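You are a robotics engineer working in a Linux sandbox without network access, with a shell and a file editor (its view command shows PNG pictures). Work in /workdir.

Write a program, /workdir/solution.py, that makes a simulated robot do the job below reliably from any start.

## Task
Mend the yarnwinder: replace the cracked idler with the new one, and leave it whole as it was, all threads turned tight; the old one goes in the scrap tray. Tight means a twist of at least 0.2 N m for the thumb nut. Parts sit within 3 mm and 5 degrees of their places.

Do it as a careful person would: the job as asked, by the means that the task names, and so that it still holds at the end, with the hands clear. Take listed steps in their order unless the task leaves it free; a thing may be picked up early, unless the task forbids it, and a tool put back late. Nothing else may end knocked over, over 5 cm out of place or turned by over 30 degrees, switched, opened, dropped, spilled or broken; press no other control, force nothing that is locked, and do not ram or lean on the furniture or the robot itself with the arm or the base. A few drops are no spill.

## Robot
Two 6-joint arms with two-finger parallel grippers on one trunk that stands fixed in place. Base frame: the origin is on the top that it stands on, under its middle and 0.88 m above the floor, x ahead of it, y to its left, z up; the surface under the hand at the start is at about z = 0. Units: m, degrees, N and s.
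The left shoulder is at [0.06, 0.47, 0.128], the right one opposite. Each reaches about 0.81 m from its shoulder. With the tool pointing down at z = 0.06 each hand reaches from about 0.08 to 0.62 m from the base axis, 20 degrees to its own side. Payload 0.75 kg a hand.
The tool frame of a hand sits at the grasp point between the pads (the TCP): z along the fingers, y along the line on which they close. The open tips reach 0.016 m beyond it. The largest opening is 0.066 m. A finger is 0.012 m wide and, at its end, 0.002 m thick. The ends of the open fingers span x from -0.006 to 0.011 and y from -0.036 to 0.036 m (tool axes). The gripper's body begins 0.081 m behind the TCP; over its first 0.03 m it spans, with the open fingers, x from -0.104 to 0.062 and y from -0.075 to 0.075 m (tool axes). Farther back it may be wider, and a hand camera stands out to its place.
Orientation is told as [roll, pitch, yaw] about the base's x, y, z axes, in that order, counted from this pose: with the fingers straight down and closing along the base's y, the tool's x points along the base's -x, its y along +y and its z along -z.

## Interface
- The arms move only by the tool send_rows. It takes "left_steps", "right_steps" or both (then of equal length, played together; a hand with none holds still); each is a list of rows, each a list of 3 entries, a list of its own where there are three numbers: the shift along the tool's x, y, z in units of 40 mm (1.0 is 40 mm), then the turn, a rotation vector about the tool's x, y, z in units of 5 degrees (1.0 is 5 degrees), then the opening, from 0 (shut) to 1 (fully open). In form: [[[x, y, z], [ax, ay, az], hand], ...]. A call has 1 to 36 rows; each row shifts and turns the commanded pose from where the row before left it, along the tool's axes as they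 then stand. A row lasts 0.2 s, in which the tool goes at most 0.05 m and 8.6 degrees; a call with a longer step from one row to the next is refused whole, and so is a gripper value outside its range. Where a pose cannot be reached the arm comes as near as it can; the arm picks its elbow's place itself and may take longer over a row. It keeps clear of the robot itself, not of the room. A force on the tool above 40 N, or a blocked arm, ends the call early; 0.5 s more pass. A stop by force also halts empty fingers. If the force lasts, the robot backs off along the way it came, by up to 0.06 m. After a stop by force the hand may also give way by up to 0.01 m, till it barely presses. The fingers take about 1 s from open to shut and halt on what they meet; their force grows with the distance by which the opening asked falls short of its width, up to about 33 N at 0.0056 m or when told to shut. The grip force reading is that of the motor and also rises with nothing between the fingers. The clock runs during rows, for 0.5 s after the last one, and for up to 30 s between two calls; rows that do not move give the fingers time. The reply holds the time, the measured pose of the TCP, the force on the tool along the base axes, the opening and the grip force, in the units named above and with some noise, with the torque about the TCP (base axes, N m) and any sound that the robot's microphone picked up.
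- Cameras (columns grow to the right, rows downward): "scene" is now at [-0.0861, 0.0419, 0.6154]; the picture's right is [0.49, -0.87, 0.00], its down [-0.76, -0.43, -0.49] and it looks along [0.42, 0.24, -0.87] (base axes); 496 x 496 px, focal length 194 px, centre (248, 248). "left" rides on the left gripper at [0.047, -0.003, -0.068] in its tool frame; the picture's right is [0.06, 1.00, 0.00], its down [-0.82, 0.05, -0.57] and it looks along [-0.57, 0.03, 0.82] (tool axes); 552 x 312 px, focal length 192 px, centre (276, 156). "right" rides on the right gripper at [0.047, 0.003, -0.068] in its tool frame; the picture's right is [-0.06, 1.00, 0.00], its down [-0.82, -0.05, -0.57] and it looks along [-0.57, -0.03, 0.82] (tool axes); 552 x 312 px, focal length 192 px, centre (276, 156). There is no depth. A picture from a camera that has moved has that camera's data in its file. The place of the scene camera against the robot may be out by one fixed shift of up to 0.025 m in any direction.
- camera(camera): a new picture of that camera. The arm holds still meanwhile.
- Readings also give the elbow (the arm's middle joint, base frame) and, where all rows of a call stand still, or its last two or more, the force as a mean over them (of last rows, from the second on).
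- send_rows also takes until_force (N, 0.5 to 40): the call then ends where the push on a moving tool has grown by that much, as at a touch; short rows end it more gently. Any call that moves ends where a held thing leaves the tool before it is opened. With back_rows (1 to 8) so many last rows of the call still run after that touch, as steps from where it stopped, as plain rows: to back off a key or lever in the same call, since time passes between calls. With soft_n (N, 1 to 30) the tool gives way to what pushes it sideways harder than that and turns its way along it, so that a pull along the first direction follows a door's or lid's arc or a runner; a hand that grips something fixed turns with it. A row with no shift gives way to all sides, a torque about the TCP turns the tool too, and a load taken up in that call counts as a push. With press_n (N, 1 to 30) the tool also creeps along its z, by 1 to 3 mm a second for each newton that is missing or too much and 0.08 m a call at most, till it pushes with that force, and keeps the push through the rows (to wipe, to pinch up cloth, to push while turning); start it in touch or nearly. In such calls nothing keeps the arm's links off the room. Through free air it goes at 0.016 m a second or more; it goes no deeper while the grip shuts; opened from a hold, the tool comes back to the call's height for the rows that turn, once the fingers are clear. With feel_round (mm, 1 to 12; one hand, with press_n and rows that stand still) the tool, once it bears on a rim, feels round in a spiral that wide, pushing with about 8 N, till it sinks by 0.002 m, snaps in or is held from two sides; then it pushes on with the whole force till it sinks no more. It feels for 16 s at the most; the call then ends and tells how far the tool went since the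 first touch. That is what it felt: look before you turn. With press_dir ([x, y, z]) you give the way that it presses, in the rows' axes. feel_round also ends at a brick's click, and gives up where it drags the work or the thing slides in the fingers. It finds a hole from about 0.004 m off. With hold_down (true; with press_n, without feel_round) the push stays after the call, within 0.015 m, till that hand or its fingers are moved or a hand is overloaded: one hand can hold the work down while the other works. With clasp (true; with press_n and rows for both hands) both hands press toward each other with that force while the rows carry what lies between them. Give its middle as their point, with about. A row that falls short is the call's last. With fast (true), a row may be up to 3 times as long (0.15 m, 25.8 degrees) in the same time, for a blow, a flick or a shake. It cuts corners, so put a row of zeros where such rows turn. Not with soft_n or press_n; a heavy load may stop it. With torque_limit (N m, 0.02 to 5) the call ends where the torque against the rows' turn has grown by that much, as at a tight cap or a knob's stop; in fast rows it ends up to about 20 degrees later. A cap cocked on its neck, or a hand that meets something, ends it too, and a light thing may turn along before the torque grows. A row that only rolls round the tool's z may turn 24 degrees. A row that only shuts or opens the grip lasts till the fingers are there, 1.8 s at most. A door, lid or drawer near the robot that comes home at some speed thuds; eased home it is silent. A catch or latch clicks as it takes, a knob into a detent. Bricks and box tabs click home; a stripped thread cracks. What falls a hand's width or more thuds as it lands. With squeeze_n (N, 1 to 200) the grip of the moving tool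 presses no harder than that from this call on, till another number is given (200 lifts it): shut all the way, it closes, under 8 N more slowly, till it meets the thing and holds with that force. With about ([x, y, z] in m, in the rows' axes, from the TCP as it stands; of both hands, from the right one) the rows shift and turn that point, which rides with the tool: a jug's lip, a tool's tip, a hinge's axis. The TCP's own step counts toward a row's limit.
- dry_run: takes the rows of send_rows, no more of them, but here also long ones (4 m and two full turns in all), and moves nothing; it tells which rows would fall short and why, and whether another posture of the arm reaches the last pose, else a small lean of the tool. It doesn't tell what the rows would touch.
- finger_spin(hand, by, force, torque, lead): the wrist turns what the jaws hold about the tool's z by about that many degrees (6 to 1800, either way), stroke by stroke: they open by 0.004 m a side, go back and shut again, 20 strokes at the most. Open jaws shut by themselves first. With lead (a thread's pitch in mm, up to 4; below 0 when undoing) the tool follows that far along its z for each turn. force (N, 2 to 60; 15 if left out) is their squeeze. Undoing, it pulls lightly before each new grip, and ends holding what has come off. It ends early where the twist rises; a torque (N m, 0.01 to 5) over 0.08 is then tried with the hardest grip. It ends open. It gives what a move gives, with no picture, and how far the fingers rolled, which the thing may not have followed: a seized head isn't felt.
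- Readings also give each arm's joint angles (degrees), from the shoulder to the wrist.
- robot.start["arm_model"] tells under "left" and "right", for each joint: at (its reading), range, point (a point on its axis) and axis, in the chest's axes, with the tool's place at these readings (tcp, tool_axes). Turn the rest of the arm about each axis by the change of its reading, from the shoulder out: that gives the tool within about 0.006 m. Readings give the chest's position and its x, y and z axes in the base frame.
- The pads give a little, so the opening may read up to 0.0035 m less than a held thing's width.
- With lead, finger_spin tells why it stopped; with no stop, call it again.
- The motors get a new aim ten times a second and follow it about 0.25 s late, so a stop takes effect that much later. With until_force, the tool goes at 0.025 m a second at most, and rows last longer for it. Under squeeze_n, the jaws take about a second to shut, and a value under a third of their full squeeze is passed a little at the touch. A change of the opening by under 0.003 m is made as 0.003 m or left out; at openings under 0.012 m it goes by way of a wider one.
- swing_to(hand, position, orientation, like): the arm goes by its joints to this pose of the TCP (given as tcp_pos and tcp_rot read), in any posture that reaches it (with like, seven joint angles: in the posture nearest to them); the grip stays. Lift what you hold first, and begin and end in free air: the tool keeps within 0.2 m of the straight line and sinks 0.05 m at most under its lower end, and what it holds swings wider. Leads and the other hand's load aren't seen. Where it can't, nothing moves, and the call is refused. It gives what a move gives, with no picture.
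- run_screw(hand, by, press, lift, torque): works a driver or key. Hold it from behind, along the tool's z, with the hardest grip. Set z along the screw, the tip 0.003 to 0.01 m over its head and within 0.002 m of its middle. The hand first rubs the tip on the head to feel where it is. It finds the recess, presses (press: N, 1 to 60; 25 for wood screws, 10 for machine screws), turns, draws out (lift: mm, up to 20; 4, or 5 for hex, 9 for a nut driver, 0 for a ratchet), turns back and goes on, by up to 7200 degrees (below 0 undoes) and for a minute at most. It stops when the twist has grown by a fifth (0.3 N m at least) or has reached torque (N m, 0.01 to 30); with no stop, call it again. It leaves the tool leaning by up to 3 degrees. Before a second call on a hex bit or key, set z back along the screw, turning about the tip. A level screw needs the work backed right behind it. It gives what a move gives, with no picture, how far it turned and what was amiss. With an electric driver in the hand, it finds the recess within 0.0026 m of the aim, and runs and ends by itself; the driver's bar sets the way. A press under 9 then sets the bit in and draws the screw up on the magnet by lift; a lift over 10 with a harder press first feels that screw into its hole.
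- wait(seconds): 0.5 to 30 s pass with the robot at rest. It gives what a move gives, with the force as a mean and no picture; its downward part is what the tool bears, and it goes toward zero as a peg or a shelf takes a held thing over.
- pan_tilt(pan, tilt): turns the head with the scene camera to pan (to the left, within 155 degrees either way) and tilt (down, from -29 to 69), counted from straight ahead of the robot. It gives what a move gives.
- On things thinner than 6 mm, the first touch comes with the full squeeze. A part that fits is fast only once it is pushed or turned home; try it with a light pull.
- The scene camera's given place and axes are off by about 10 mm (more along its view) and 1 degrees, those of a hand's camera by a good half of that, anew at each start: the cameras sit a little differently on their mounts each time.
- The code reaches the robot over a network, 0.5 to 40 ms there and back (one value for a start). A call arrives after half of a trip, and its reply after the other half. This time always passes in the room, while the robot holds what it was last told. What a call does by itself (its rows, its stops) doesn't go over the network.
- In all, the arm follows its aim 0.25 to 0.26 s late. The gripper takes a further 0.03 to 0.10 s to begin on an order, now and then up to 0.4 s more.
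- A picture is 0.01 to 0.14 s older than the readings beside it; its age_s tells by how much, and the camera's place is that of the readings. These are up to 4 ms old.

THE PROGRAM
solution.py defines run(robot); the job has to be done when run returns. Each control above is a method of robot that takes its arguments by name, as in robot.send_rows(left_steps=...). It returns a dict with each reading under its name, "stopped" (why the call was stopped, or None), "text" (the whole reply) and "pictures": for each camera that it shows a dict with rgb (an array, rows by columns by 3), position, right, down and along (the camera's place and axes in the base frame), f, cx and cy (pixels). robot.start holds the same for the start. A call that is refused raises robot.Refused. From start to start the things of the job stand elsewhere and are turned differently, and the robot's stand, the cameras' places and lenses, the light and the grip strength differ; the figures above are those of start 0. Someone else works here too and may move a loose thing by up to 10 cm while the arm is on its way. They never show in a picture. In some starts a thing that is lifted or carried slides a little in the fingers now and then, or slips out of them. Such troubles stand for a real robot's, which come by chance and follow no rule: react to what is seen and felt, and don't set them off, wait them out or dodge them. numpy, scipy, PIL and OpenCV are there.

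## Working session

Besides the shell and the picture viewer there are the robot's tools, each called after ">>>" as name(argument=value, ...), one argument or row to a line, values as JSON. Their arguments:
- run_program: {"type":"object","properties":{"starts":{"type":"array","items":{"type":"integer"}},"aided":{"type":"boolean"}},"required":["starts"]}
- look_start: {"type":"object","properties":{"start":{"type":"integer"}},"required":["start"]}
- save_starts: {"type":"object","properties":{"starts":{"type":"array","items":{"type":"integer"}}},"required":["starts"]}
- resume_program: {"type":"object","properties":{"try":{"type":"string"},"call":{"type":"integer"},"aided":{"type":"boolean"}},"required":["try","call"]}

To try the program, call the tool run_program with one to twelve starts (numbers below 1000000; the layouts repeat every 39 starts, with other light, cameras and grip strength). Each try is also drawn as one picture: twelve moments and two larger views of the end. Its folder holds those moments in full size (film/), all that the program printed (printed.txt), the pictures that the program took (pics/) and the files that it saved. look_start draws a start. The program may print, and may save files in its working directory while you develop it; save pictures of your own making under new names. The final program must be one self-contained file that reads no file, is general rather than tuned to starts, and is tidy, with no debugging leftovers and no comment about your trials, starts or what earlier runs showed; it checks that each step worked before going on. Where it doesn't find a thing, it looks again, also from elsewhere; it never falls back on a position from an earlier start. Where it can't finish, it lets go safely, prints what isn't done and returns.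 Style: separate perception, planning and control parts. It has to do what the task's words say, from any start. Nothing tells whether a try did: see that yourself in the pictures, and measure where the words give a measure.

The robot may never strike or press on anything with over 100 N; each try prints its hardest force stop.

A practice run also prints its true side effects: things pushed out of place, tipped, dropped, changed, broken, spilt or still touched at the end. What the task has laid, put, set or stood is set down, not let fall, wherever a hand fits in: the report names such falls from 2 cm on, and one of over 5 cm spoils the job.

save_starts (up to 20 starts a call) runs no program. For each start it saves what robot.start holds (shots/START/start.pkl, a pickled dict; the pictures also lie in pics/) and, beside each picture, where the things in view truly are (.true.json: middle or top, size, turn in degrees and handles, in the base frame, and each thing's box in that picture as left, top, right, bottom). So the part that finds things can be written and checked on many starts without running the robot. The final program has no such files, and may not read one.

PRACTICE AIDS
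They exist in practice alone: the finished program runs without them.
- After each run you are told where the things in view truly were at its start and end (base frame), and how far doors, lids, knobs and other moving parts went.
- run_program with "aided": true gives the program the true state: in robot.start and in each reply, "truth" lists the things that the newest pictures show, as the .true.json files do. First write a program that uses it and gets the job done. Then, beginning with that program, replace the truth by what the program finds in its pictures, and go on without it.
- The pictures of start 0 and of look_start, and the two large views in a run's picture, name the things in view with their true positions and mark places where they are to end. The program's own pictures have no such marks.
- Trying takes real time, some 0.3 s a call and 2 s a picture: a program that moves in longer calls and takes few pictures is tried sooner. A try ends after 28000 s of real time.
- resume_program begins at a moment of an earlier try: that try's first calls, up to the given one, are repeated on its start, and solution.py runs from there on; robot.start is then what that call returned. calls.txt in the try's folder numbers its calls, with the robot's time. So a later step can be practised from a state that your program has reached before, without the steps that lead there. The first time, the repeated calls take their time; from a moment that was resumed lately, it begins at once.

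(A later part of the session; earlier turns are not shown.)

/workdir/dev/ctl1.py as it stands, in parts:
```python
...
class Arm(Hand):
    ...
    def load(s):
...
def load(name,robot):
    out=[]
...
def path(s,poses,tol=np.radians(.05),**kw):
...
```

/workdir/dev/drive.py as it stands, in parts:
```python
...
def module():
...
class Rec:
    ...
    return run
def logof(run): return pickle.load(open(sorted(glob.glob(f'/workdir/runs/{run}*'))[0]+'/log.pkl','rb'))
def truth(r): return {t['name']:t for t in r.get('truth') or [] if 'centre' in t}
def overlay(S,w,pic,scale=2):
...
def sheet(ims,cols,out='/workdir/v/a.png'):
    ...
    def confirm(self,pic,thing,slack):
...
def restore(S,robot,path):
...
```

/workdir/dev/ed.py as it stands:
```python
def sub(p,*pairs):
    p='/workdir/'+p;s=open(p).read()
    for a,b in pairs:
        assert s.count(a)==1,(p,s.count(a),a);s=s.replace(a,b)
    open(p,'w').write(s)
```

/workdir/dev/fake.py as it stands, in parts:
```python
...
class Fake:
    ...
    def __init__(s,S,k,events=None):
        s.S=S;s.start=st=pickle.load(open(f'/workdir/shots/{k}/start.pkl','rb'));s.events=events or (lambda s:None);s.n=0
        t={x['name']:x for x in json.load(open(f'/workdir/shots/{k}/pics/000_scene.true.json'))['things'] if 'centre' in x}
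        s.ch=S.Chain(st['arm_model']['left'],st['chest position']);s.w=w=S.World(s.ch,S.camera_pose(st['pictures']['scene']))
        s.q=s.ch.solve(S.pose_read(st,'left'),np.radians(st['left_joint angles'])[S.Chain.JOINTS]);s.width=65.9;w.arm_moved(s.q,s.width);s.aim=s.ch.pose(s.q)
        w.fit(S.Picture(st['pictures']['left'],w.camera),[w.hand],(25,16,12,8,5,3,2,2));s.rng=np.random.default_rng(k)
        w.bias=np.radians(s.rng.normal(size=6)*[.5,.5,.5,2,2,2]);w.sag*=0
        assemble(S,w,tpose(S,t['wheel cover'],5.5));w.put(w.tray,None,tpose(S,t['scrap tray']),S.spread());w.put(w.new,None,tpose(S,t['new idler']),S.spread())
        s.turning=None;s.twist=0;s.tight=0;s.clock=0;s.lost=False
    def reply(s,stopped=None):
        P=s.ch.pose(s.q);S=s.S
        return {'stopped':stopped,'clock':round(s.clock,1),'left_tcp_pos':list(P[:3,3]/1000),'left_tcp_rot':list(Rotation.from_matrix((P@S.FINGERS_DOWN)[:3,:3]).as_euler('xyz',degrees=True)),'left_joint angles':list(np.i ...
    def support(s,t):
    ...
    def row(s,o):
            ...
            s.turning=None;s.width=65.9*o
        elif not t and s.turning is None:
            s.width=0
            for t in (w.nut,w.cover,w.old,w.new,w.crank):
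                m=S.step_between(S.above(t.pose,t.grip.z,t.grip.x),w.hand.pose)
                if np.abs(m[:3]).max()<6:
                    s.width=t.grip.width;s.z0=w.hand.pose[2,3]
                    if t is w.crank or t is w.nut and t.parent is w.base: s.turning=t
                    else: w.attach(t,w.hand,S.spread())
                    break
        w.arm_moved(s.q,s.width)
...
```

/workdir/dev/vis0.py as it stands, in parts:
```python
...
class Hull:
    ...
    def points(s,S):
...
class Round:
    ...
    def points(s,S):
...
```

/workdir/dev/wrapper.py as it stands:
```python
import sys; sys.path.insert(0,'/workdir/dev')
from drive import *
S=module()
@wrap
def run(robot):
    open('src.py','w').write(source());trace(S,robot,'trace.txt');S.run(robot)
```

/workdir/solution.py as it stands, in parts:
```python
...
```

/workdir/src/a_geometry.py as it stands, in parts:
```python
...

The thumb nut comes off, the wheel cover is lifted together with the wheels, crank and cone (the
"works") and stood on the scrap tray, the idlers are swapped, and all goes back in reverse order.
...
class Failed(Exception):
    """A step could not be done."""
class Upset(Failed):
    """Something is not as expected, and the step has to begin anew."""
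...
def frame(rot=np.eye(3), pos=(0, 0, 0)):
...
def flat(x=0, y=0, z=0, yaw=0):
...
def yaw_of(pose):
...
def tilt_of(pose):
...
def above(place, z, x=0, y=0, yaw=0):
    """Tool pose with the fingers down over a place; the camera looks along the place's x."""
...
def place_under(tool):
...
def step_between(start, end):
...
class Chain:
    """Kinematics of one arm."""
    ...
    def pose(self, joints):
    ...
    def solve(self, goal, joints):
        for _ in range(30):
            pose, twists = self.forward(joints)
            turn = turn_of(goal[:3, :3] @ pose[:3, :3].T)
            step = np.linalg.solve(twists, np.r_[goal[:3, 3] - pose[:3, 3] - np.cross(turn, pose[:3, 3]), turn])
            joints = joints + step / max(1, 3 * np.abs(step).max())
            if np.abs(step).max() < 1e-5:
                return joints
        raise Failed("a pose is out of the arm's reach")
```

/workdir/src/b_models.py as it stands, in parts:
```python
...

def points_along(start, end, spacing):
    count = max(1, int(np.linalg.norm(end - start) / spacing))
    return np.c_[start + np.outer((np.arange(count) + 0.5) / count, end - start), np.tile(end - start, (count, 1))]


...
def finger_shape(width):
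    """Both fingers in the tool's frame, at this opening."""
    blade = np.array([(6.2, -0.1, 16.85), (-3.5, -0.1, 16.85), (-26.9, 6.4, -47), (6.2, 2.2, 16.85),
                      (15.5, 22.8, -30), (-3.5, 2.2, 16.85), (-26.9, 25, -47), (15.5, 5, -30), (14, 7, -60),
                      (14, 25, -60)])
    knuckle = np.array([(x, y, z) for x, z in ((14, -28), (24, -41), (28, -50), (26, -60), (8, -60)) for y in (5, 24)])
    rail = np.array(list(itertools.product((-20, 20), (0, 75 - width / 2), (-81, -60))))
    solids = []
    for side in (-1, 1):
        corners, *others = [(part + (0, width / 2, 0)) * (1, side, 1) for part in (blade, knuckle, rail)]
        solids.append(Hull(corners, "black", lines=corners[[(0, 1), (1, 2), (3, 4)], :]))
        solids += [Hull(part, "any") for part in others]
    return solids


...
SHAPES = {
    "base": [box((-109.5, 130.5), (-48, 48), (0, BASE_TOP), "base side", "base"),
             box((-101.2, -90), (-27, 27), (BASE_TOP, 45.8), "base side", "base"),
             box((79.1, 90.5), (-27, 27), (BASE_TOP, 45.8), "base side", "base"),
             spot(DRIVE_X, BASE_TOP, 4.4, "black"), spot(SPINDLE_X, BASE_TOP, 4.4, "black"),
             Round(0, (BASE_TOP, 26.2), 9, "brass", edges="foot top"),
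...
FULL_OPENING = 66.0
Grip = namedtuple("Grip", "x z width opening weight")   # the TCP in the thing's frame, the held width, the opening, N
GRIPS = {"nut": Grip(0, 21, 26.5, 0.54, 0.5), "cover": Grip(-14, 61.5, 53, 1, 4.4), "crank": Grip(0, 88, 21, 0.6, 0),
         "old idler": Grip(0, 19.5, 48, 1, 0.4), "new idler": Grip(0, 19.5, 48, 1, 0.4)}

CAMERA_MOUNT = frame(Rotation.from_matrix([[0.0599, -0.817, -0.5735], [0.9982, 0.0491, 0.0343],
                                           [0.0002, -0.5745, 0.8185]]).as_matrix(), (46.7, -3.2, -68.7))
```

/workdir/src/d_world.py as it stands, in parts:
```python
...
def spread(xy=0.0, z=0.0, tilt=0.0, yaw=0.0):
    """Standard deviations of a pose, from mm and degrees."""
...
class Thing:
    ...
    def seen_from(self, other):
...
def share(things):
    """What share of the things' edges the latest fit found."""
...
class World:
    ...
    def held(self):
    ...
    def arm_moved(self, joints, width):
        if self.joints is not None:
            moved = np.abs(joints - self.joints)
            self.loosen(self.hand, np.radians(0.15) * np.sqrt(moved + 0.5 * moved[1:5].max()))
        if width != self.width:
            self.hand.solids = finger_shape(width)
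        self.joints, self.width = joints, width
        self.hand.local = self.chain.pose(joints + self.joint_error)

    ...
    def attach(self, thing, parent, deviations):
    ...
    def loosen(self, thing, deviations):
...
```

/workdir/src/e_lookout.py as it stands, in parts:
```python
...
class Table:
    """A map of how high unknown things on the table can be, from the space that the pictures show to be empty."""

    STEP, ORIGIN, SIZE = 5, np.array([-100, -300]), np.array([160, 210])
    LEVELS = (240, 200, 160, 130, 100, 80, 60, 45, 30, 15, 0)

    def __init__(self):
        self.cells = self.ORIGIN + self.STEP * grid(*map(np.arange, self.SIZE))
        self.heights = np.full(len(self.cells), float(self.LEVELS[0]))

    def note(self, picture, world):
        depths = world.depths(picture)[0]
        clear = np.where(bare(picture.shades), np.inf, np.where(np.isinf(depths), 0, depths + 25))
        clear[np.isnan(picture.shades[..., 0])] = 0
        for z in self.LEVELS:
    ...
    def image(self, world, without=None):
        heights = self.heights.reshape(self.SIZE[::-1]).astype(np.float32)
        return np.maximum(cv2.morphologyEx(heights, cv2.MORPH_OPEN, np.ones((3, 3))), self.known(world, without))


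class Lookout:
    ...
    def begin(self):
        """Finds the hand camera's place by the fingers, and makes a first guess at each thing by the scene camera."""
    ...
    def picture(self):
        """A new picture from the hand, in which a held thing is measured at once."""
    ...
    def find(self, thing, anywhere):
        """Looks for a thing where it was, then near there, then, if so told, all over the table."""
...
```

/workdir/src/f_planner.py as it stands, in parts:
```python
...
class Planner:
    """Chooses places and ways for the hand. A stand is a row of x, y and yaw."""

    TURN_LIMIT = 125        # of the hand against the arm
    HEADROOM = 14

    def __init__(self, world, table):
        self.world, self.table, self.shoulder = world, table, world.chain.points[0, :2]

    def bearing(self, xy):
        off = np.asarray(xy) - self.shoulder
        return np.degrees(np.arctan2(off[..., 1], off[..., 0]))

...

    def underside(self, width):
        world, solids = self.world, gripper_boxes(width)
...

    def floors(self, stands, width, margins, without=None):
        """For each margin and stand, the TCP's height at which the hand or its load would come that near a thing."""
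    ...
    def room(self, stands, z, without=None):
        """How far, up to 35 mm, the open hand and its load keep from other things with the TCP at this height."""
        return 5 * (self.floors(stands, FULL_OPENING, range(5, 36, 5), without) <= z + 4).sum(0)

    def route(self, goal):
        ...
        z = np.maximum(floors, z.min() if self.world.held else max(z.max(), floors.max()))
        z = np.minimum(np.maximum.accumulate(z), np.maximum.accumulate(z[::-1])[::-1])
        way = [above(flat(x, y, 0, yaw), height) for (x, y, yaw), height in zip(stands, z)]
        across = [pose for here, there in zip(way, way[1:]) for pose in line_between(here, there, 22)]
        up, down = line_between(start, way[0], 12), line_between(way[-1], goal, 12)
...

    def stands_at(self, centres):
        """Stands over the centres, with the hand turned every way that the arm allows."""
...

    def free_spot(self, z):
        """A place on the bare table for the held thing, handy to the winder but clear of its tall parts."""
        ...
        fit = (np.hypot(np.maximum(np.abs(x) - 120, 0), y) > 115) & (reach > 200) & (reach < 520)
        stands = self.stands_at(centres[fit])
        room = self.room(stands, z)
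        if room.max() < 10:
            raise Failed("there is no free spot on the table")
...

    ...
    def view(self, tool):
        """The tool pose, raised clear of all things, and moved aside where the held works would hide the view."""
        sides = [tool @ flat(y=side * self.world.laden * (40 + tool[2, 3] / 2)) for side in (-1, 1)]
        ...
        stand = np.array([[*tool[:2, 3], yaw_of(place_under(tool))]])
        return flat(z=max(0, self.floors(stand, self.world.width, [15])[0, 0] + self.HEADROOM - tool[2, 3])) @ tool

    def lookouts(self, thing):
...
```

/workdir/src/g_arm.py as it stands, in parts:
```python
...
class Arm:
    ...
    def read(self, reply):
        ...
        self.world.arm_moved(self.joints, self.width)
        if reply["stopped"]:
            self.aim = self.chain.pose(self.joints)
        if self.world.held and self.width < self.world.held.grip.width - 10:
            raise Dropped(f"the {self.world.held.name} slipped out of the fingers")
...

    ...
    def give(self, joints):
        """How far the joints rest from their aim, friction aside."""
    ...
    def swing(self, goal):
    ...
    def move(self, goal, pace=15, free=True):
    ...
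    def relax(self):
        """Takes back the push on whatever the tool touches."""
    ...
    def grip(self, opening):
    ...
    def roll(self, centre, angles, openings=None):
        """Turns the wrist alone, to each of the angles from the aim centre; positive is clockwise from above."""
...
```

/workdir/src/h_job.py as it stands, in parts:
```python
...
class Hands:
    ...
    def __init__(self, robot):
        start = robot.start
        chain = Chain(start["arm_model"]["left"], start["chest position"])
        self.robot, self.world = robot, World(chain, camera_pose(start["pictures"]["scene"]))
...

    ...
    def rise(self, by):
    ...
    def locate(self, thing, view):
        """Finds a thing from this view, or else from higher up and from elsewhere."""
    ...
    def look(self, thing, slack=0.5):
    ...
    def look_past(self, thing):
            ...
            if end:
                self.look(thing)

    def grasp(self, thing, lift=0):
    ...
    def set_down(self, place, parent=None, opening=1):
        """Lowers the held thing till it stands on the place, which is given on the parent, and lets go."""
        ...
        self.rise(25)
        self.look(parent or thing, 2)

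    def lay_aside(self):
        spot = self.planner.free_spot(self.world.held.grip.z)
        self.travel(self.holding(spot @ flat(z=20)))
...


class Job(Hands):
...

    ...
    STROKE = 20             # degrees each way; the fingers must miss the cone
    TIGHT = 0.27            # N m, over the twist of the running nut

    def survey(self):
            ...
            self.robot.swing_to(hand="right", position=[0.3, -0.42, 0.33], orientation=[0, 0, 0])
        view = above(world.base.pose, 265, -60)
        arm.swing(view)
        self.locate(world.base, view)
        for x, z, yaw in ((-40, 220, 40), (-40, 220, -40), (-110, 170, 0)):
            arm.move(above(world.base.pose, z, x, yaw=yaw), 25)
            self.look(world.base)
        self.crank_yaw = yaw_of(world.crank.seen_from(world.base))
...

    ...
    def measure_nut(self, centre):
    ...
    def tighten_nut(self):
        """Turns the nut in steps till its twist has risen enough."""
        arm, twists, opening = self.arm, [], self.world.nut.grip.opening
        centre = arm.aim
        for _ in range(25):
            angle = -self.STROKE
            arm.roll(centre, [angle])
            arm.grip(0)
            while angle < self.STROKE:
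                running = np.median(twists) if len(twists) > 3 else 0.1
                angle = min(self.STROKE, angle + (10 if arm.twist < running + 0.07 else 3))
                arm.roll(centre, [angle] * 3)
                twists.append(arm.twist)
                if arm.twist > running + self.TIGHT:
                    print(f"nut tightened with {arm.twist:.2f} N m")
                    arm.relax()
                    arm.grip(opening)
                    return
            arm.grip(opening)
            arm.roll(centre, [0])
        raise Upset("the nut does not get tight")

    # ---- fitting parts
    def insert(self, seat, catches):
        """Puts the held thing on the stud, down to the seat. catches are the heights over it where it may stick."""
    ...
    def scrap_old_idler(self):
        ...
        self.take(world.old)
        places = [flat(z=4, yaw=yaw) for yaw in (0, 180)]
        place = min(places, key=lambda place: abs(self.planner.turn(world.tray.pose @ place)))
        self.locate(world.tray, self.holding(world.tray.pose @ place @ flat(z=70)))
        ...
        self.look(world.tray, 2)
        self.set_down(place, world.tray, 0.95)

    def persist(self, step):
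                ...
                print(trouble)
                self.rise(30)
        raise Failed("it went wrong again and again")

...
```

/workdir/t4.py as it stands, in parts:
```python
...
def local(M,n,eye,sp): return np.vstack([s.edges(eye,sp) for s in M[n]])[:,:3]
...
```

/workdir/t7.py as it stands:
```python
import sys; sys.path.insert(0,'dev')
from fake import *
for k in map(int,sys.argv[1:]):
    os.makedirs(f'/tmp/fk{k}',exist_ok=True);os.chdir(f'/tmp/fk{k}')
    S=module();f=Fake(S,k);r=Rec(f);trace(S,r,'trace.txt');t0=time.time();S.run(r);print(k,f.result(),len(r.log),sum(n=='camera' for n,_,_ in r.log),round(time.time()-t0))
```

```bash
cd /workdir; cp dev/wrapper.py solution.py; cat > /tmp/e.py <<'E'
import sys; sys.path.insert(0,'/workdir/dev')
from ed import sub
sub('src/b_models.py',
('''(part + (0, width / 2, 0))''','''(part + (1.65, width / 2, 0))'''),
('''(46.7, -3.2, -68.7)''','''(48.3, -3.2, -68.7)'''),
('''Grip(-14, 61.5''','''Grip(-12.4, 61.5'''),
('''"old idler": Grip(0, 19.5, 48, 1, 0.4), "new idler": Grip(0, 19.5, 48, 1, 0.4)''','''"old idler": Grip(1.6, 19.5, 50, 1, 0.4), "new idler": Grip(1.6, 19.5, 50, 1, 0.4)'''),
('''def points_along(''','''class Squashed:
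    """A soft solid, pressed narrower along y."""

    def __init__(self, solid, factor):
        self.solid, self.scale, self.rough = solid, np.array([1, factor, 1]), solid.rough
        self.corners = solid.corners * self.scale

    def hit(self, eye, rays):
        return self.solid.hit(eye / self.scale, rays / self.scale)

    def edges(self, eye, spacing):
        return self.solid.edges(eye / self.scale, spacing) * np.tile(self.scale, 2)


def points_along('''))
sub('src/d_world.py',
('''        self.joints, self.width = joints, width
''','''        for idler in (self.old, self.new):
            factor = min(1, (width + 1) / 54) if idler is self.held else 1
            idler.solids = [Squashed(solid, factor) for solid in SHAPES[idler.name]]
        self.joints, self.width = joints, width
'''))
E
python3 /tmp/e.py
cat > t15.py <<'E'
import sys; sys.path.insert(0,'dev')
from drive import *
import os;os.makedirs('/tmp/rp',exist_ok=True)
# pictures of a logged run fed to the estimator only (no control)
S=module();res=[]
for d in sorted(glob.glob('runs/031_*')):
    log=pickle.load(open(d+'/log.pkl','rb'))
    if len(log)<20: continue
    class R:
        start=log[0][2]
        def camera(s,camera): return cur
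    j=S.Job(R());j.lookout.begin();w=j.world;n=0;ds=[]
    for name,a,cur in log[1:]:
        if name!='camera': j.arm.read(cur);continue
        b=w.base.seen_from(w.hand)
        ok=j.lookout.find(w.base,False) if n==0 else j.lookout.confirm(j.lookout.picture(),w.base,.5)
        ds.append(S.step_between(b,w.base.seen_from(w.hand))[:2]);n+=1
        if n==4: break
    print(d,np.ravel(ds[1:]));res.append(np.ravel(ds[1:]))
print(np.mean(res,0),np.std(res,0))
E
OMP_NUM_THREADS=1 python3 t15.py
```

```text
runs/031_start0 [-0.22 -0.43  0.24 -0.17  0.04  0.15]
runs/031_start1 [-0.18  1.11  0.39 -0.19  0.22  0.14]
runs/031_start14 [-0.22  0.69  0.25 -0.55  0.21 -0.51]
runs/031_start18 [-0.76 -0.47  0.66 -0.07  0.22 -1.35]
runs/031_start22 [ 1.45  1.44  0.48  0.11  0.4  -1.22]
runs/031_start27 [-0.68  1.2   0.32 -0.19 -0.3  -0.74]
runs/031_start31 [-0.27  0.76  0.27 -0.39 -0.06 -1.37]
runs/031_start33 [ 0.34  1.71  0.42 -0.52  0.18 -0.49]
runs/031_start36 [ 1.29  0.73  0.99 -0.09 -0.34 -1.  ]
runs/031_start5 [-0.54 -0.37  0.5  -0.62  0.01  0.96]
runs/031_start9 [-0.31 -1.1   0.17 -0.09  0.6  -1.45]
[-0.01  0.48  0.43 -0.25  0.11 -0.63] [0.71 0.88 0.22 0.22 0.27 0.74]
```

```bash
cd /workdir; cat > /tmp/e.py <<'E'
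import sys; sys.path.insert(0,'/workdir/dev')
from ed import sub
sub('src/b_models.py',('(1.65, width','(1.8, width'),('(48.3, -3.2','(48.5, -3.2'))
sub('src/e_lookout.py',
('''        heights = self.heights.reshape(self.SIZE[::-1]).astype(np.float32)
''','''        heights = np.where(np.linalg.norm(self.cells, axis=1) < self.MAST_RADIUS, self.LEVELS[0], self.heights)
        heights = heights.reshape(self.SIZE[::-1]).astype(np.float32)
'''),
('''    LEVELS = (240, 200, 160, 130, 100, 80, 60, 45, 30, 15, 0)
''','''    LEVELS = (240, 200, 160, 130, 100, 80, 60, 45, 30, 15, 0)
    MAST_RADIUS = 28        # the robot's own, at the origin
'''))
sub('src/f_planner.py',
('''        return 5 * (self.floors(stands, FULL_OPENING, range(5, 36, 5), without) <= z + 4).sum(0)
''','''        z = max(z, -self.underside(FULL_OPENING)[:, 2].min())
        return 5 * (self.floors(stands, FULL_OPENING, range(5, 36, 5), without) <= z + 4).sum(0)
'''),
('def free_spot(self, z):','def free_spot(self):'),
('''        stands = self.stands_at(centres[fit])
        room = self.room(stands, z)
''','''        stands = self.stands_at(centres[fit & (np.linalg.norm(centres, axis=1) > 160)])
        room = self.room(stands, 0)
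'''),
('''        return flat(z=max(0, self.floors(stand, self.world.width, [15])[0, 0] + self.HEADROOM - tool[2, 3])) @ tool
''','''        z = max(tool[2, 3], self.floors(stand, self.world.width, [15])[0, 0] + self.HEADROOM)
        off = tool[:2, 3] - self.shoulder
        return frame(tool[:3, :3], (*(self.shoulder + off * min(1, self.span(z) / np.linalg.norm(off))), z))
'''),
('''        """The tool pose, raised clear of all things, and moved aside where the held works would hide the view."""''',
'''        """The tool pose moved clear of all things, within reach, and aside where the held works would hide the view."""'''),
('''    def underside(self, width):''','''    @staticmethod
    def span(z):
        """How far from the shoulder the hand gets, pointing down at this height."""
        return np.sqrt(585 ** 2 - (z + 72) ** 2)

    def underside(self, width):'''))
sub('src/g_arm.py',
('''        if reply["stopped"]:
            self.aim = self.chain.pose(self.joints)
''','''        trouble = reply["stopped"] or "out of reach" in reply["text"] and "a pose was out of reach"
        if trouble:
            self.aim = self.chain.pose(self.joints + (0 if reply["stopped"] else self.give(self.joints)))
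'''),
('''        if reply["stopped"]:
            raise Upset("the arm was stopped: " + reply["stopped"])''','''        if trouble:
            raise Upset("the arm was stopped: " + trouble)'''))
sub('src/a_geometry.py',('raise Failed("a pose is out','raise Upset("a pose is out'))
sub('src/h_job.py',
('''            if end:
                self.look(thing)''','''            if end:
                self.look(thing, 1)'''),
('self.planner.free_spot(self.world.held.grip.z)','self.planner.free_spot()'),
('''        view = above(world.base.pose, 265, -60)
        arm.swing(view)
        self.locate(world.base, view)
        for x, z, yaw in ((-40, 220, 40), (-40, 220, -40), (-110, 170, 0)):
            arm.move(above(world.base.pose, z, x, yaw=yaw), 25)
''','''        view = self.planner.view(above(world.base.pose, 265, -60))
        arm.swing(view)
        self.locate(world.base, view)
        for x, z, yaw in ((-40, 220, 40), (-40, 220, -40), (-110, 170, 0)):
            arm.move(self.planner.view(above(world.base.pose, z, x, yaw=yaw)), 25)
'''),
('''for yaw in (0, 180)]
        place = min''','''for yaw in (90, -90)]
        place = min'''),
('self.set_down(place, world.tray, 0.95)','self.set_down(place, world.tray, 0.9)'),
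('''    TIGHT = 0.27            # N m, over the twist of the running nut
''','''    FIRM, TIGHT = 0.35, 0.45        # N m as read, of which the wrist's own friction is up to 0.15
'''),
('''        """Turns the nut in steps till its twist has risen enough."""
        arm, twists, opening = self.arm, [], self.world.nut.grip.opening
        centre = arm.aim
        for _ in range(25):
            angle = -self.STROKE
            arm.roll(centre, [angle])
            arm.grip(0)
            while angle < self.STROKE:
                running = np.median(twists) if len(twists) > 3 else 0.1
                angle = min(self.STROKE, angle + (10 if arm.twist < running + 0.07 else 3))
                arm.roll(centre, [angle] * 3)
                twists.append(arm.twist)
                if arm.twist > running + self.TIGHT:
                    print(f"nut tightened with {arm.twist:.2f} N m")
                    arm.relax()
                    arm.grip(opening)
                    return
            arm.grip(opening)
            arm.roll(centre, [0])
        raise Upset("the nut does not get tight")
''','''        """Turns the nut in till it is tight, or till it is firm and the fingers slide on it again and again."""
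        centre, twists = self.arm.aim, []
        while max(twists, default=0) < self.TIGHT and sum(twist > self.FIRM for twist in twists) < 3:
            if len(twists) > 20:
                raise Upset("the nut does not get tight")
            twists.append(self.wring(centre))
        self.measure_nut(centre)
        if self.nut_gap > 0.6:
            raise Upset("the nut binds before it is down")
        print(f"The nut is tight at a reading of {max(twists):.2f} N m.")

    def wring(self, centre):
        """One stroke in small steps, which ends where the nut is tight. Gives the greatest twist."""
        arm, angle, twist = self.arm, -self.STROKE, 0
        arm.roll(centre, [0, angle])
        arm.grip(0)
        while angle < self.STROKE and twist < self.TIGHT:
            angle = min(self.STROKE, angle + (10 if twist < 0.25 else 3))
            arm.roll(centre, [angle] * 3)
            twist = max(twist, arm.twist)
        arm.roll(centre, [angle - 1.5])
        arm.grip(self.world.nut.grip.opening)
        return twist
'''),
('''        self.look(parent or thing, 2)
''','''        self.look(parent or thing, 2)
        if share([thing]) < 0.4:
            raise Upset(f"the {thing.name} is not where it was put")
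'''))
sub('dev/fake.py',("return {'stopped':stopped,","return {'stopped':stopped,'text':'',"))
E
python3 /tmp/e.py; export OMP_NUM_THREADS=1; (python3 t7.py 2 9 > /tmp/o0 2>&1 & python3 t7.py 11 33 > /tmp/o5 2>&1; wait); cat /tmp/o0 /tmp/o5;  cat runs/031_start2/trace.txt
```

```text
[185] the new idler does not go on
[224] the new idler does not go on
[263] the new idler does not go on
[302] the new idler does not go on
[341] the new idler does not go on
[380] the new idler does not go on
[381] Stopped, because it went wrong again and again. Not done: fit new idler, refit works, set crank, refit nut, scrap old idler, set crank
2 nut:-0 cover:--2 old idler:-0 new idler:-0 tight 0.00 crank 0.0 393 92 48
[182] the new idler does not go on
[221] the new idler does not go on
[260] the new idler does not go on
[299] the new idler does not go on
[338] the new idler does not go on
[377] the new idler does not go on
[378] Stopped, because it went wrong again and again. Not done: fit new idler, refit works, set crank, refit nut, scrap old idler, set crank
9 nut:-0 cover:--2 old idler:-0 new idler:-0 tight 0.00 crank 0.0 390 92 47
[15] a pose is out of the arm's reach
[16] a pose is out of the arm's reach
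[17] a pose is out of the arm's reach
[18] a pose is out of the arm's reach
[19] a pose is out of the arm's reach
[20] a pose is out of the arm's reach
[21] Stopped, because it went wrong again and again. Not done: remove nut, park works, remove old idler, fit new idler, refit works, set crank, refit nut, scrap old idler, set crank
11 nut:base55 cover:base0 old idler:base27 new idler:-0 tight 0.00 crank 0.0 23 6 16
[323] The nut is tight at a reading of 0.49 N m.
[352] The yarnwinder is mended.
33 nut:base55 cover:base0 old idler:tray4 new idler:base27 tight 0.37 crank 0.0 354 74 41
[0] STEP survey clock 0.0 real 0
[2]   route to [ 341.3   53.   271.  -126.     0. ] z 263 rows 2
[2] PRINT Stopped, because a pose is out of the arm's reach. Not done: survey, remove nut, park works, remove old idler, fit new idler, refit works, set crank, refit nut, scrap old idler, set crank
[3]   push miss [-0.9  4.7 13. ] held z 
```

```bash
cd /workdir; sed -n '/STEP fit_new/,$p' /tmp/fk2/trace.txt | cut -c1-170 | head -32; cut -c1-170 /tmp/fk11/trace.txt | head -24; python3 - <<'E'
import sys; sys.path.insert(0,'dev')
from drive import *
S=module();st=pickle.load(open('shots/11/start.pkl','rb'));ch=S.Chain(st['arm_model']['left'],st['chest position']);q0=np.radians(st['left_joint angles'])[S.Chain.JOINTS]
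for z in (20,100,180,220,270):
    q=q0
    for r in range(300,700,5):
        try: q=ch.solve(S.above(S.flat(60+r*.5,470-r*.866,0,-60),z),q)
        except S.Failed: break
        if 5*round(r/5)==5*round(S.Planner.span(z)/5): qq=q
    print(z,r,S.Planner.span(z).round(),np.degrees(qq),np.degrees(q))
import json
for k in range(39):
    t={x['name']:x for x in json.load(open(f'/workdir/shots/{k}/pics/000_scene.true.json'))['things'] if 'centre' in x}
    print(k,int(np.hypot(*(np.array(t['thumb nut']['centre'][:2])*1000-(60,470)))),end='; ')
E
```

```text
[132] STEP fit_new_idler clock None real 27
[132]   route to [213.  218.3 119.5  16.    0. ] z 55 120 120 120 120 120 120 rows 7 35
[135]   look new idler OK new105/105 han155/156 ag [0.89] d [-0.   0.7 -0.  -0. ] tcp [  1.6  -0.6 119.3   0.    0. ]
[136]   route to [212.9 219.   44.5  16.    0. ] z 109 45 rows 7
[138]   look new idler OK new157/157 han156/156 ag [0.91] d [ 0.1 -0.1  0.  -0. ] tcp [ 1.4  0.2 44.3 -0.   0. ]
[139]   settle [ 0.2  0.   0.1 -0.   0.   0. ] droop [ 0.  -1.  -0.3  0.   0.   0. ]
[141]   look new idler OK new185/185 han155/155 ag [0.88] d [ 0.  -0.  -0.1  0. ] tcp [ 1.4  0.  19.5 -0.   0. ]
[141]   settle [ 0.2  0.  -0.  -0.  -0.   0. ] droop [ 0.  -1.  -0.3  0.   0.   0. ]
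[144]   push miss [-0.1 -0.3 -0.4] held z 11.4
[145]   load new idler new130/171 [ -4.7  -0.1 -16.    0.2   6.6] w 50.0
[145]   route to [ 284.7   12.   122.9 -126.4    6.6] z 42 86 99 99 99 99 99 rows 5 35 2
[149]   load new idler new127/163 [ -4.8  -0.1 -16.    0.2   6.7] w 50.0
[149]   look base OK bas83/84 han155/155 ag [0.92] d [-0.3 -0.4 -0.4  0. ] tcp [  3.3   1.2 123.8   0.    6.6]
[149]   route to [ 284.6   12.2  112.9 -126.3    6.7] z 113 rows 1
[151]   load new idler new122/159 [ -4.8  -0.  -16.    0.2   6.7] w 50.0
[151]   look base OK bas102/102 han155/155 ag [0.94] d [ 0.  0.  0. -0.] tcp [  3.4   0.7 113.2   0.1   6.7]
[153]   load new idler new124/160 [ -4.8  -0.1 -16.    0.2   6.7] w 50.0
[153]   look base OK bas134/135 han155/155 ag [0.95] d [-0.  0. -0.  0.] tcp [ 3.1  0.8 91.1  0.1  6.7]
[154]   settle [-0.   0.  -0.1 -0.   0.   0. ] droop [ 0.  -0.9 -0.3 -0.   0.   0. ]
[155]   push miss [-0.9 -0.4 -9. ] held z 69.6
[156]   push miss [-2.4  2.6 -9. ] held z 69.6
[157]   push miss [-2.4  2.6 -9. ] held z 69.6
[158]   push miss [-2.2  2.7 -9.1] held z 69.6
[158]   route to [ 284.6   12.2  112.9 -126.3    6.7] z 95 rows 3
[160]   load new idler new121/158 [ -4.8  -0.  -16.    0.2   6.8] w 50.0
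[160]   look base OK bas104/105 han155/155 ag [0.94] d [ 0. -0.  0.  0.] tcp [  3.1   0.8 113.    0.1   6.8]
[162]   load new idler new120/155 [ -4.8  -0.  -16.    0.2   6.8] w 50.0
[162]   look base OK bas134/137 han155/155 ag [0.95] d [ 0.  0. -0. -0.] tcp [ 3.1  0.8 91.   0.1  6.8]
[163]   settle [-0.3 -0.1 -0.1  0.  -0.   0. ] droop [ 0.  -0.9 -0.2 -0.   0.   0. ]
[164]   push miss [-0.7 -0.4 -9. ] held z 69.6
[165]   push miss [-2.4  2.6 -9. ] held z 69.6
[166]   push miss [-2.4  2.6 -9. ] held z 69.6
[0] STEP survey clock 0.0 real 0
[2]   route to [263.6  69.8 271.  -81.    0. ] z 271 rows 1
[4]   look base OK bas121/121 cov77/77 cra44/44 con41/43 nut16/16 old0/0 han166/166 ag [0.91] d [-6.7  4.1  9.3 -1.2] tcp [-49.9  -7.6 260.5   1.2   1.2] nut 55.00 crank 
[6]   look base OK bas107/107 cov108/108 cra31/34 con24/26 nut22/25 old3/3 han148/148 ag [0.89] d [ 0.3 -0.1 -0.2  0. ] tcp [-39.    0.  211.1  40.    1.3] nut 55.00 cran
[8]   look base OK bas95/95 cov98/98 cra32/33 con24/25 nut21/24 old6/6 han160/160 ag [0.94] d [-0.1 -0.1 -0.  -0. ] tcp [-38.9   0.3 211.2 -40.    1.1] nut 55.00 crank 0.
[10]   look base OK bas151/154 cov69/69 cra36/36 con36/37 nut18/21 old0/0 han166/166 ag [0.92] d [ 0.2  1.3  0.3 -0. ] tcp [-109.2   -1.   219.3    0.     1. ] nut 55.00 
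[10]   route to [319.7 229.2 271.  -69.9   0. ] z 230 271 271 rows 5 9
[13]   look tray OK tra60/60 han161/161 ag [0.91] d [ 6.1 -7.8  0.3  4.1] tcp [  19.6   22.8  267.6 -149.     0.6]
[13]   route to [175.7 278.3 271.  -30.6   0. ] z 271 271 271 rows 16
[15]   look new idler OK new77/77 han154/154 ag [0.83] d [ 5.6  9.1 -0.4  0.2] tcp [-31.    6.  270.  -30.9   0.3]
[15] STEP remove_nut clock None real 16
[15]   route to [269.7  15.6 176.  -84.5   0. ] z 270 270 270 270 211 rows 20 8
[15] PRINT a pose is out of the arm's reach
[16]   push miss [-0.4 -0.2  0.8] held z 
[16]   route to [269.7  15.6 176.  -84.5   0. ] z 299 299 299 299 243 176 rows 20 11
[16] PRINT a pose is out of the arm's reach
[17]   push miss [-0.5 -0.2  0.8] held z 
[17]   route to [269.7  15.6 176.  -84.5   0. ] z 328 328 328 328 270 199 rows 20 13
[17] PRINT a pose is out of the arm's reach
[18]   push miss [-0.5 -0.3  0.8] held z 
[18]   route to [269.7  15.6 176.  -84.5   0. ] z 358 358 358 358 301 233 rows 20 16
[18] PRINT a pose is out of the arm's reach
[19]   push miss [-0.6 -0.3  0.8] held z 
[19]   route to [269.7  15.6 176.  -84.5   0. ] z 387 387 387 387 328 258 188 rows 20 18
20 600 578.0 [59.99 55.69 39.69 -0.   84.67 -0.05] [59.99 63.66 24.03 -0.   92.36 -0.05]
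100 585 559.0 [59.99 47.08 40.79 -0.   92.17 -0.05] [ 59.99  59.16  17.51  -0.   103.37  -0.05]
180 555 528.0 [ 59.99  39.1   40.03  -0.   100.91  -0.05] [ 59.99  51.04  17.55  -0.   111.45  -0.05]
220 535 507.0 [ 59.99  33.22  42.61  -0.   104.22  -0.05] [ 59.99  47.01  17.14  -0.   115.89  -0.05]
270 505 475.0 [ 59.99  28.19  41.21  -0.   110.64  -0.05] [ 59.99  43.09  13.92  -0.   123.04  -0.05]
0 439; 1 413; 2 507; 3 313; 4 352; 5 333; 6 418; 7 433; 8 391; 9 406; 10 419; 11 499; 12 386; 13 410; 14 374; 15 406; 16 343; 17 406; 18 456; 19 408; 20 438; 21 379; 22 477; 23 405; 24 405; 25 351; 26 452; 27 462; 28 366; 29 474; 30 415; 31 376; 32 414; 33 363; 34 408; 35 471; 36 473; 37 388; 38 438; 
```

```bash
cd /workdir; cat > /tmp/e.py <<'E'
import sys; sys.path.insert(0,'/workdir/dev')
from ed import sub
sub('src/f_planner.py',
('''        z = np.minimum(np.maximum.accumulate(z), np.maximum.accumulate(z[::-1])[::-1])
''','''        z = np.minimum(np.maximum.accumulate(z), np.maximum.accumulate(z[::-1])[::-1])
        z = np.minimum(z, np.maximum(floors, self.ceiling(np.c_[x, y])))
'''),
('''    @staticmethod
    def span(z):
        """How far from the shoulder the hand gets, pointing down at this height."""
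        return np.sqrt(585 ** 2 - (z + 72) ** 2)
''','''    def span(self, z):
        """How far from the shoulder the hand gets, pointing down at this height."""
        return np.sqrt(self.ARM ** 2 - (z + self.WRIST) ** 2)

    def ceiling(self, xy):
        """How high the hand gets over these points."""
        return np.sqrt(np.maximum(self.ARM ** 2 - ((xy - self.shoulder) ** 2).sum(-1), 0)) - self.WRIST
'''),
('''    HEADROOM = 14
''','''    HEADROOM = 14
    ARM, WRIST = 588, 72    # from shoulder to wrist at most; the wrist's height over the shoulder with the TCP at z = 0
'''))
sub('src/h_job.py',('''                self.rise(30)
        raise''','''                self.rise(np.clip(180 - self.arm.pose[2, 3], 1, 30))
        raise'''))
sub('dev/fake.py',("else: w.attach(t,w.hand,S.spread())","else:\n                        if t.period==1 and t.parent is None: t.local=S.flat(*t.pose[:3,3],S.yaw_of(S.place_under(w.hand.pose)))\n                        w.attach(t,w.hand,S.spread())"))
E
python3 /tmp/e.py
cat > t16.py <<'E'
import sys; sys.path.insert(0,'dev')
from drive import *
S=module();ims=[]
for run,step,name in [(f'031_start{k}','fit_new_idler','new') for k in (0,14,31)]+[('031_start31','scrap_old_idler','old')]+[(f'031_start{k}','remove_old_idler','old') for k in (0,1,5,9,14,18,22,27,33,36)]:
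    log=logof(run);p=glob.glob(f'runs/{run}/ck_{step}_*')[0];k0=int(p.split('_')[-1][:-4])
    class R:
        start=log[0][2]
        def camera(s,camera): return cur
    j=restore(S,R(),p);w=j.world;w.camera.local=S.flat(1.8)@w.camera.local;w.width=None;t=getattr(w,name);n=0;w.loosen(w.hand,np.radians([.3]*6))
    for k,(nm,a,cur) in enumerate(log[k0+1:],k0+1):
        if nm!='camera':
            j.arm.read(cur)
            if not w.held and j.arm.width<56:
                t.local=S.flat(*t.local[:3,3],S.yaw_of(S.place_under(w.hand.pose))) if t.parent is None else t.local
                w.attach(t,w.hand,S.spread(1.5,.7,1,0));print(run,name,'at grip',(S.FINGERS_DOWN@t.local)[:3,3],round(S.tilt_of(S.FINGERS_DOWN@t.local),1),'w',j.arm.width,end=' -> ')
            continue
        pic=j.lookout.picture()
        if not w.held: j.lookout.confirm(pic,t.parent or t,3)
        else:
            print((S.FINGERS_DOWN@t.local)[:3,3],round(S.tilt_of(S.FINGERS_DOWN@t.local),1),'w',j.arm.width,t.edges_found,t.edges_sought);ims.append(overlay(S,w,pic,3)[280:760,560:1100]);break
sheet(ims[:6],3)
E
OMP_NUM_THREADS=1 python3 t16.py
```

```text
031_start0 new at grip [  1.21   1.99 -20.1 ] 0.1 w 48.800000000000004 -> [  1.01   0.08 -19.55] 0.0 w 48.800000000000004 177 178
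031_start14 new at grip [ -2.35  -0.37 -19.95] 0.1 w 47.9 -> [ -2.28   0.05 -19.21] 1.0 w 47.9 190 192
031_start31 new at grip [ -1.38  -1.08 -21.44] 0.4 w 48.0 -> [ -1.19  -0.02 -21.05] 0.5 w 48.0 190 193
031_start31 old at grip [  28.8 -117.9 -171.2] 0.1 w 36.2 -> Traceback (most recent call last):
  File "/workdir/t16.py", line 12, in <module>
    j.arm.read(cur)
    ~~~~~~~~~~^^^^^
  File "/tmp/sol_6246.py", line 996, in read
    raise Dropped(f"the {self.world.held.name} slipped out of the fingers")
sol.Dropped: the old idler slipped out of the fingers
```

View /workdir/v/a.png

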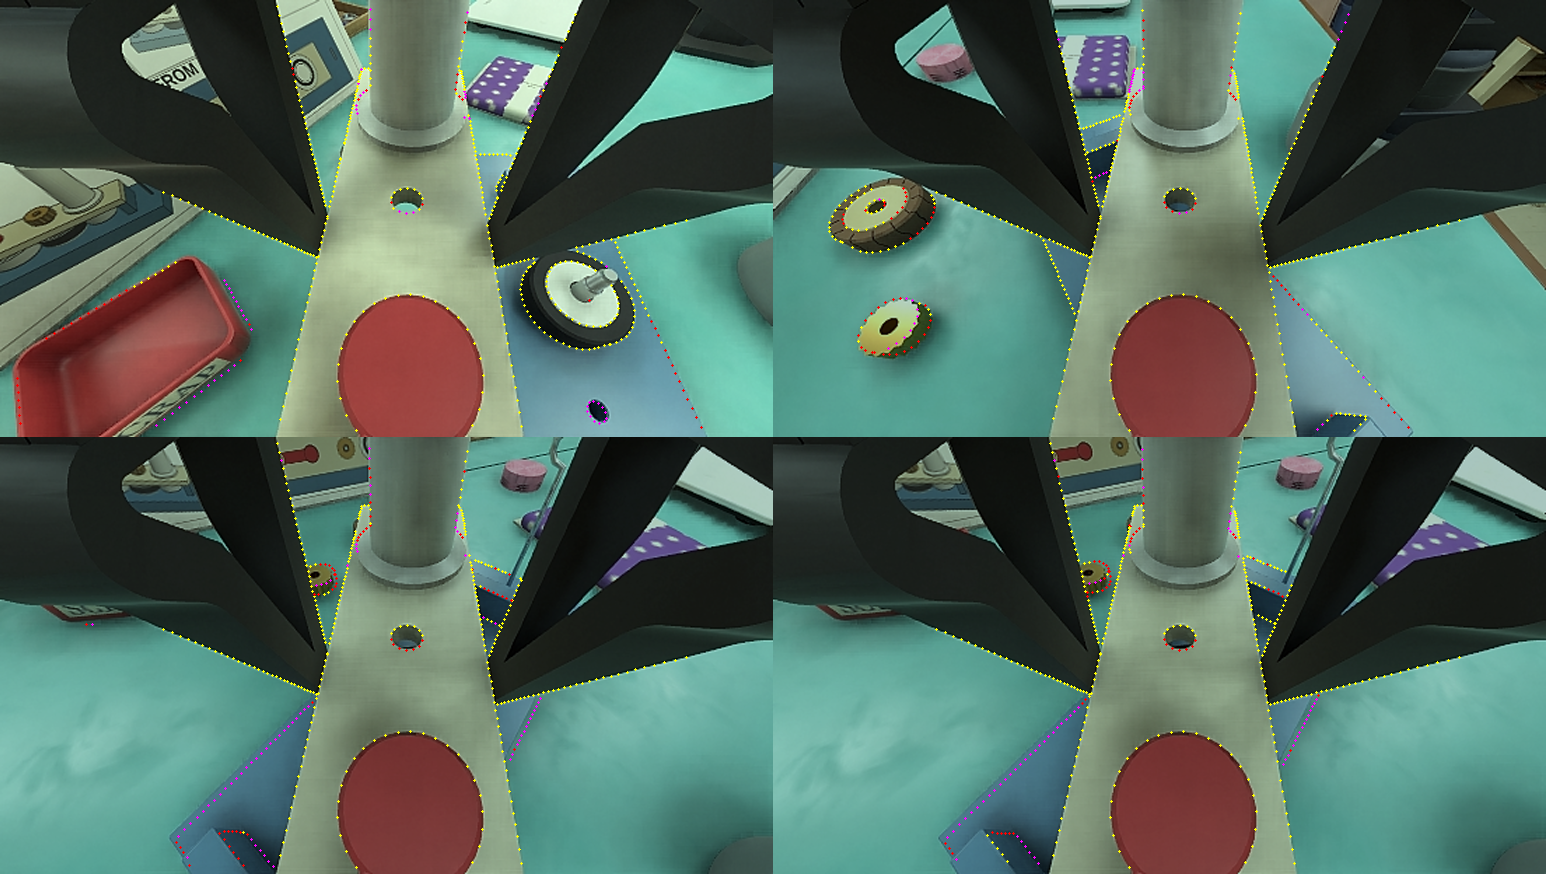

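```bash
cd /workdir; sed -i "s/j.arm.width<56:/44<j.arm.width<56 and cur['left_grasp_force']>10:/" t16.py; OMP_NUM_THREADS=1 python3 t16.py; for k in 1 5 9 18 22 27 33 36; do grep "load old" runs/031_start$k/trace.txt | cut -c1-100 | head -3; done
```

```text
031_start0 new at grip [  1.21   1.99 -20.1 ] 0.1 w 48.800000000000004 -> [  1.01   0.08 -19.55] 0.0 w 48.800000000000004 177 178
031_start14 new at grip [ -2.35  -0.37 -19.95] 0.1 w 47.9 -> [ -2.28   0.05 -19.21] 1.0 w 47.9 190 192
031_start31 new at grip [ -1.38  -1.08 -21.44] 0.4 w 48.0 -> [ -1.19  -0.02 -21.05] 0.5 w 48.0 190 193
031_start31 old at grip [ -1.82  -0.57 -20.32] 0.2 w 48.5 -> [ -2.19   0.11 -20.2 ] 1.1 w 48.5 189 218
031_start0 old at grip [ -2.11  -0.15 -18.77] 0.1 w 48.800000000000004 -> [ -2.58   0.07 -18.49] 0.8 w 52.6 171 200
031_start1 old at grip [ -1.07  -0.09 -17.92] 0.1 w 48.5 -> [ -1.1    0.05 -17.98] 1.7 w 48.5 200 222
031_start5 old at grip [ -1.4    0.15 -20.02] 0.3 w 48.599999999999994 -> [ -1.47   0.06 -19.68] 1.0 w 48.599999999999994 167 187
031_start9 old at grip [ -2.8    0.22 -19.34] 0.4 w 48.5 -> [ -2.46  -0.   -19.4 ] 1.2 w 48.5 196 221
031_start14 old at grip [ -2.51  -0.21 -19.25] 0.1 w 48.7 -> [ -2.44   0.03 -18.76] 1.4 w 52.400000000000006 183 207
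031_start18 old at grip [ -2.    -0.24 -19.69] 0.1 w 48.599999999999994 -> [ -1.77   0.04 -20.05] 1.5 w 48.599999999999994 195 221
031_start22 old at grip [ -1.96   0.02 -19.22] 0.3 w 48.7 -> [ -1.7    0.03 -19.54] 1.6 w 48.7 169 201
031_start27 old at grip [ -3.45   0.16 -19.66] 0.3 w 48.4 -> [ -3.52  -0.02 -19.73] 1.4 w 48.599999999999994 198 215
031_start33 old at grip [ -2.44  -0.49 -18.26] 0.3 w 48.599999999999994 -> [ -2.45   0.03 -18.43] 1.2 w 48.599999999999994 182 204
031_start36 old at grip [ -1.35   0.07 -18.93] 0.2 w 48.599999999999994 -> [ -1.31   0.05 -18.77] 1.7 w 48.599999999999994 176 197
[126]   load old idler old140/190 [  4.1  -0.  -22.5   0.2   7.2] w 48.5
[132]   load old idler old104/148 [  4.7   0.3 -25.1   0.1   6.9] w 48.6
[135]   load old idler old129/177 [  3.    0.1 -24.2   0.3   7. ] w 48.5
[137]   load old idler old131/185 [  3.3   0.2 -24.5  -0.2   6.9] w 48.6
[141]   load old idler old116/166 [  3.3   0.1 -24.2   0.3   7.3] w 48.7
[134]   load old idler old121/176 [  1.1   0.1 -23.8   0.    6.6] w 48.6
[133]   load old idler old124/169 [  3.2   0.2 -23.5   0.1   7. ] w 48.6
[140]   load old idler old109/160 [  4.9   0.2 -23.9  -0.    6.7] w 48.6
```

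```bash
cd /workdir; export OMP_NUM_THREADS=1; (python3 t7.py 2 9 > /tmp/o0 2>&1 & python3 t7.py 11 29 > /tmp/o5 2>&1; wait); cat /tmp/o0 /tmp/o5
```

```text
[321] The nut is tight at a reading of 0.46 N m.
[350] The yarnwinder is mended.
2 nut:base55 cover:base0 old idler:tray4 new idler:base27 tight 0.34 crank 0.0 352 74 42
[320] The nut is tight at a reading of 0.49 N m.
[349] The yarnwinder is mended.
9 nut:base55 cover:base0 old idler:tray4 new idler:base27 tight 0.37 crank 0.0 351 74 43
[322] The nut is tight at a reading of 0.45 N m.
[350] The yarnwinder is mended.
11 nut:base55 cover:base0 old idler:tray4 new idler:base27 tight 0.33 crank 0.0 352 74 41
[321] The nut is tight at a reading of 0.49 N m.
[350] The yarnwinder is mended.
29 nut:base55 cover:base0 old idler:tray4 new idler:base27 tight 0.37 crank 0.0 352 74 43
```

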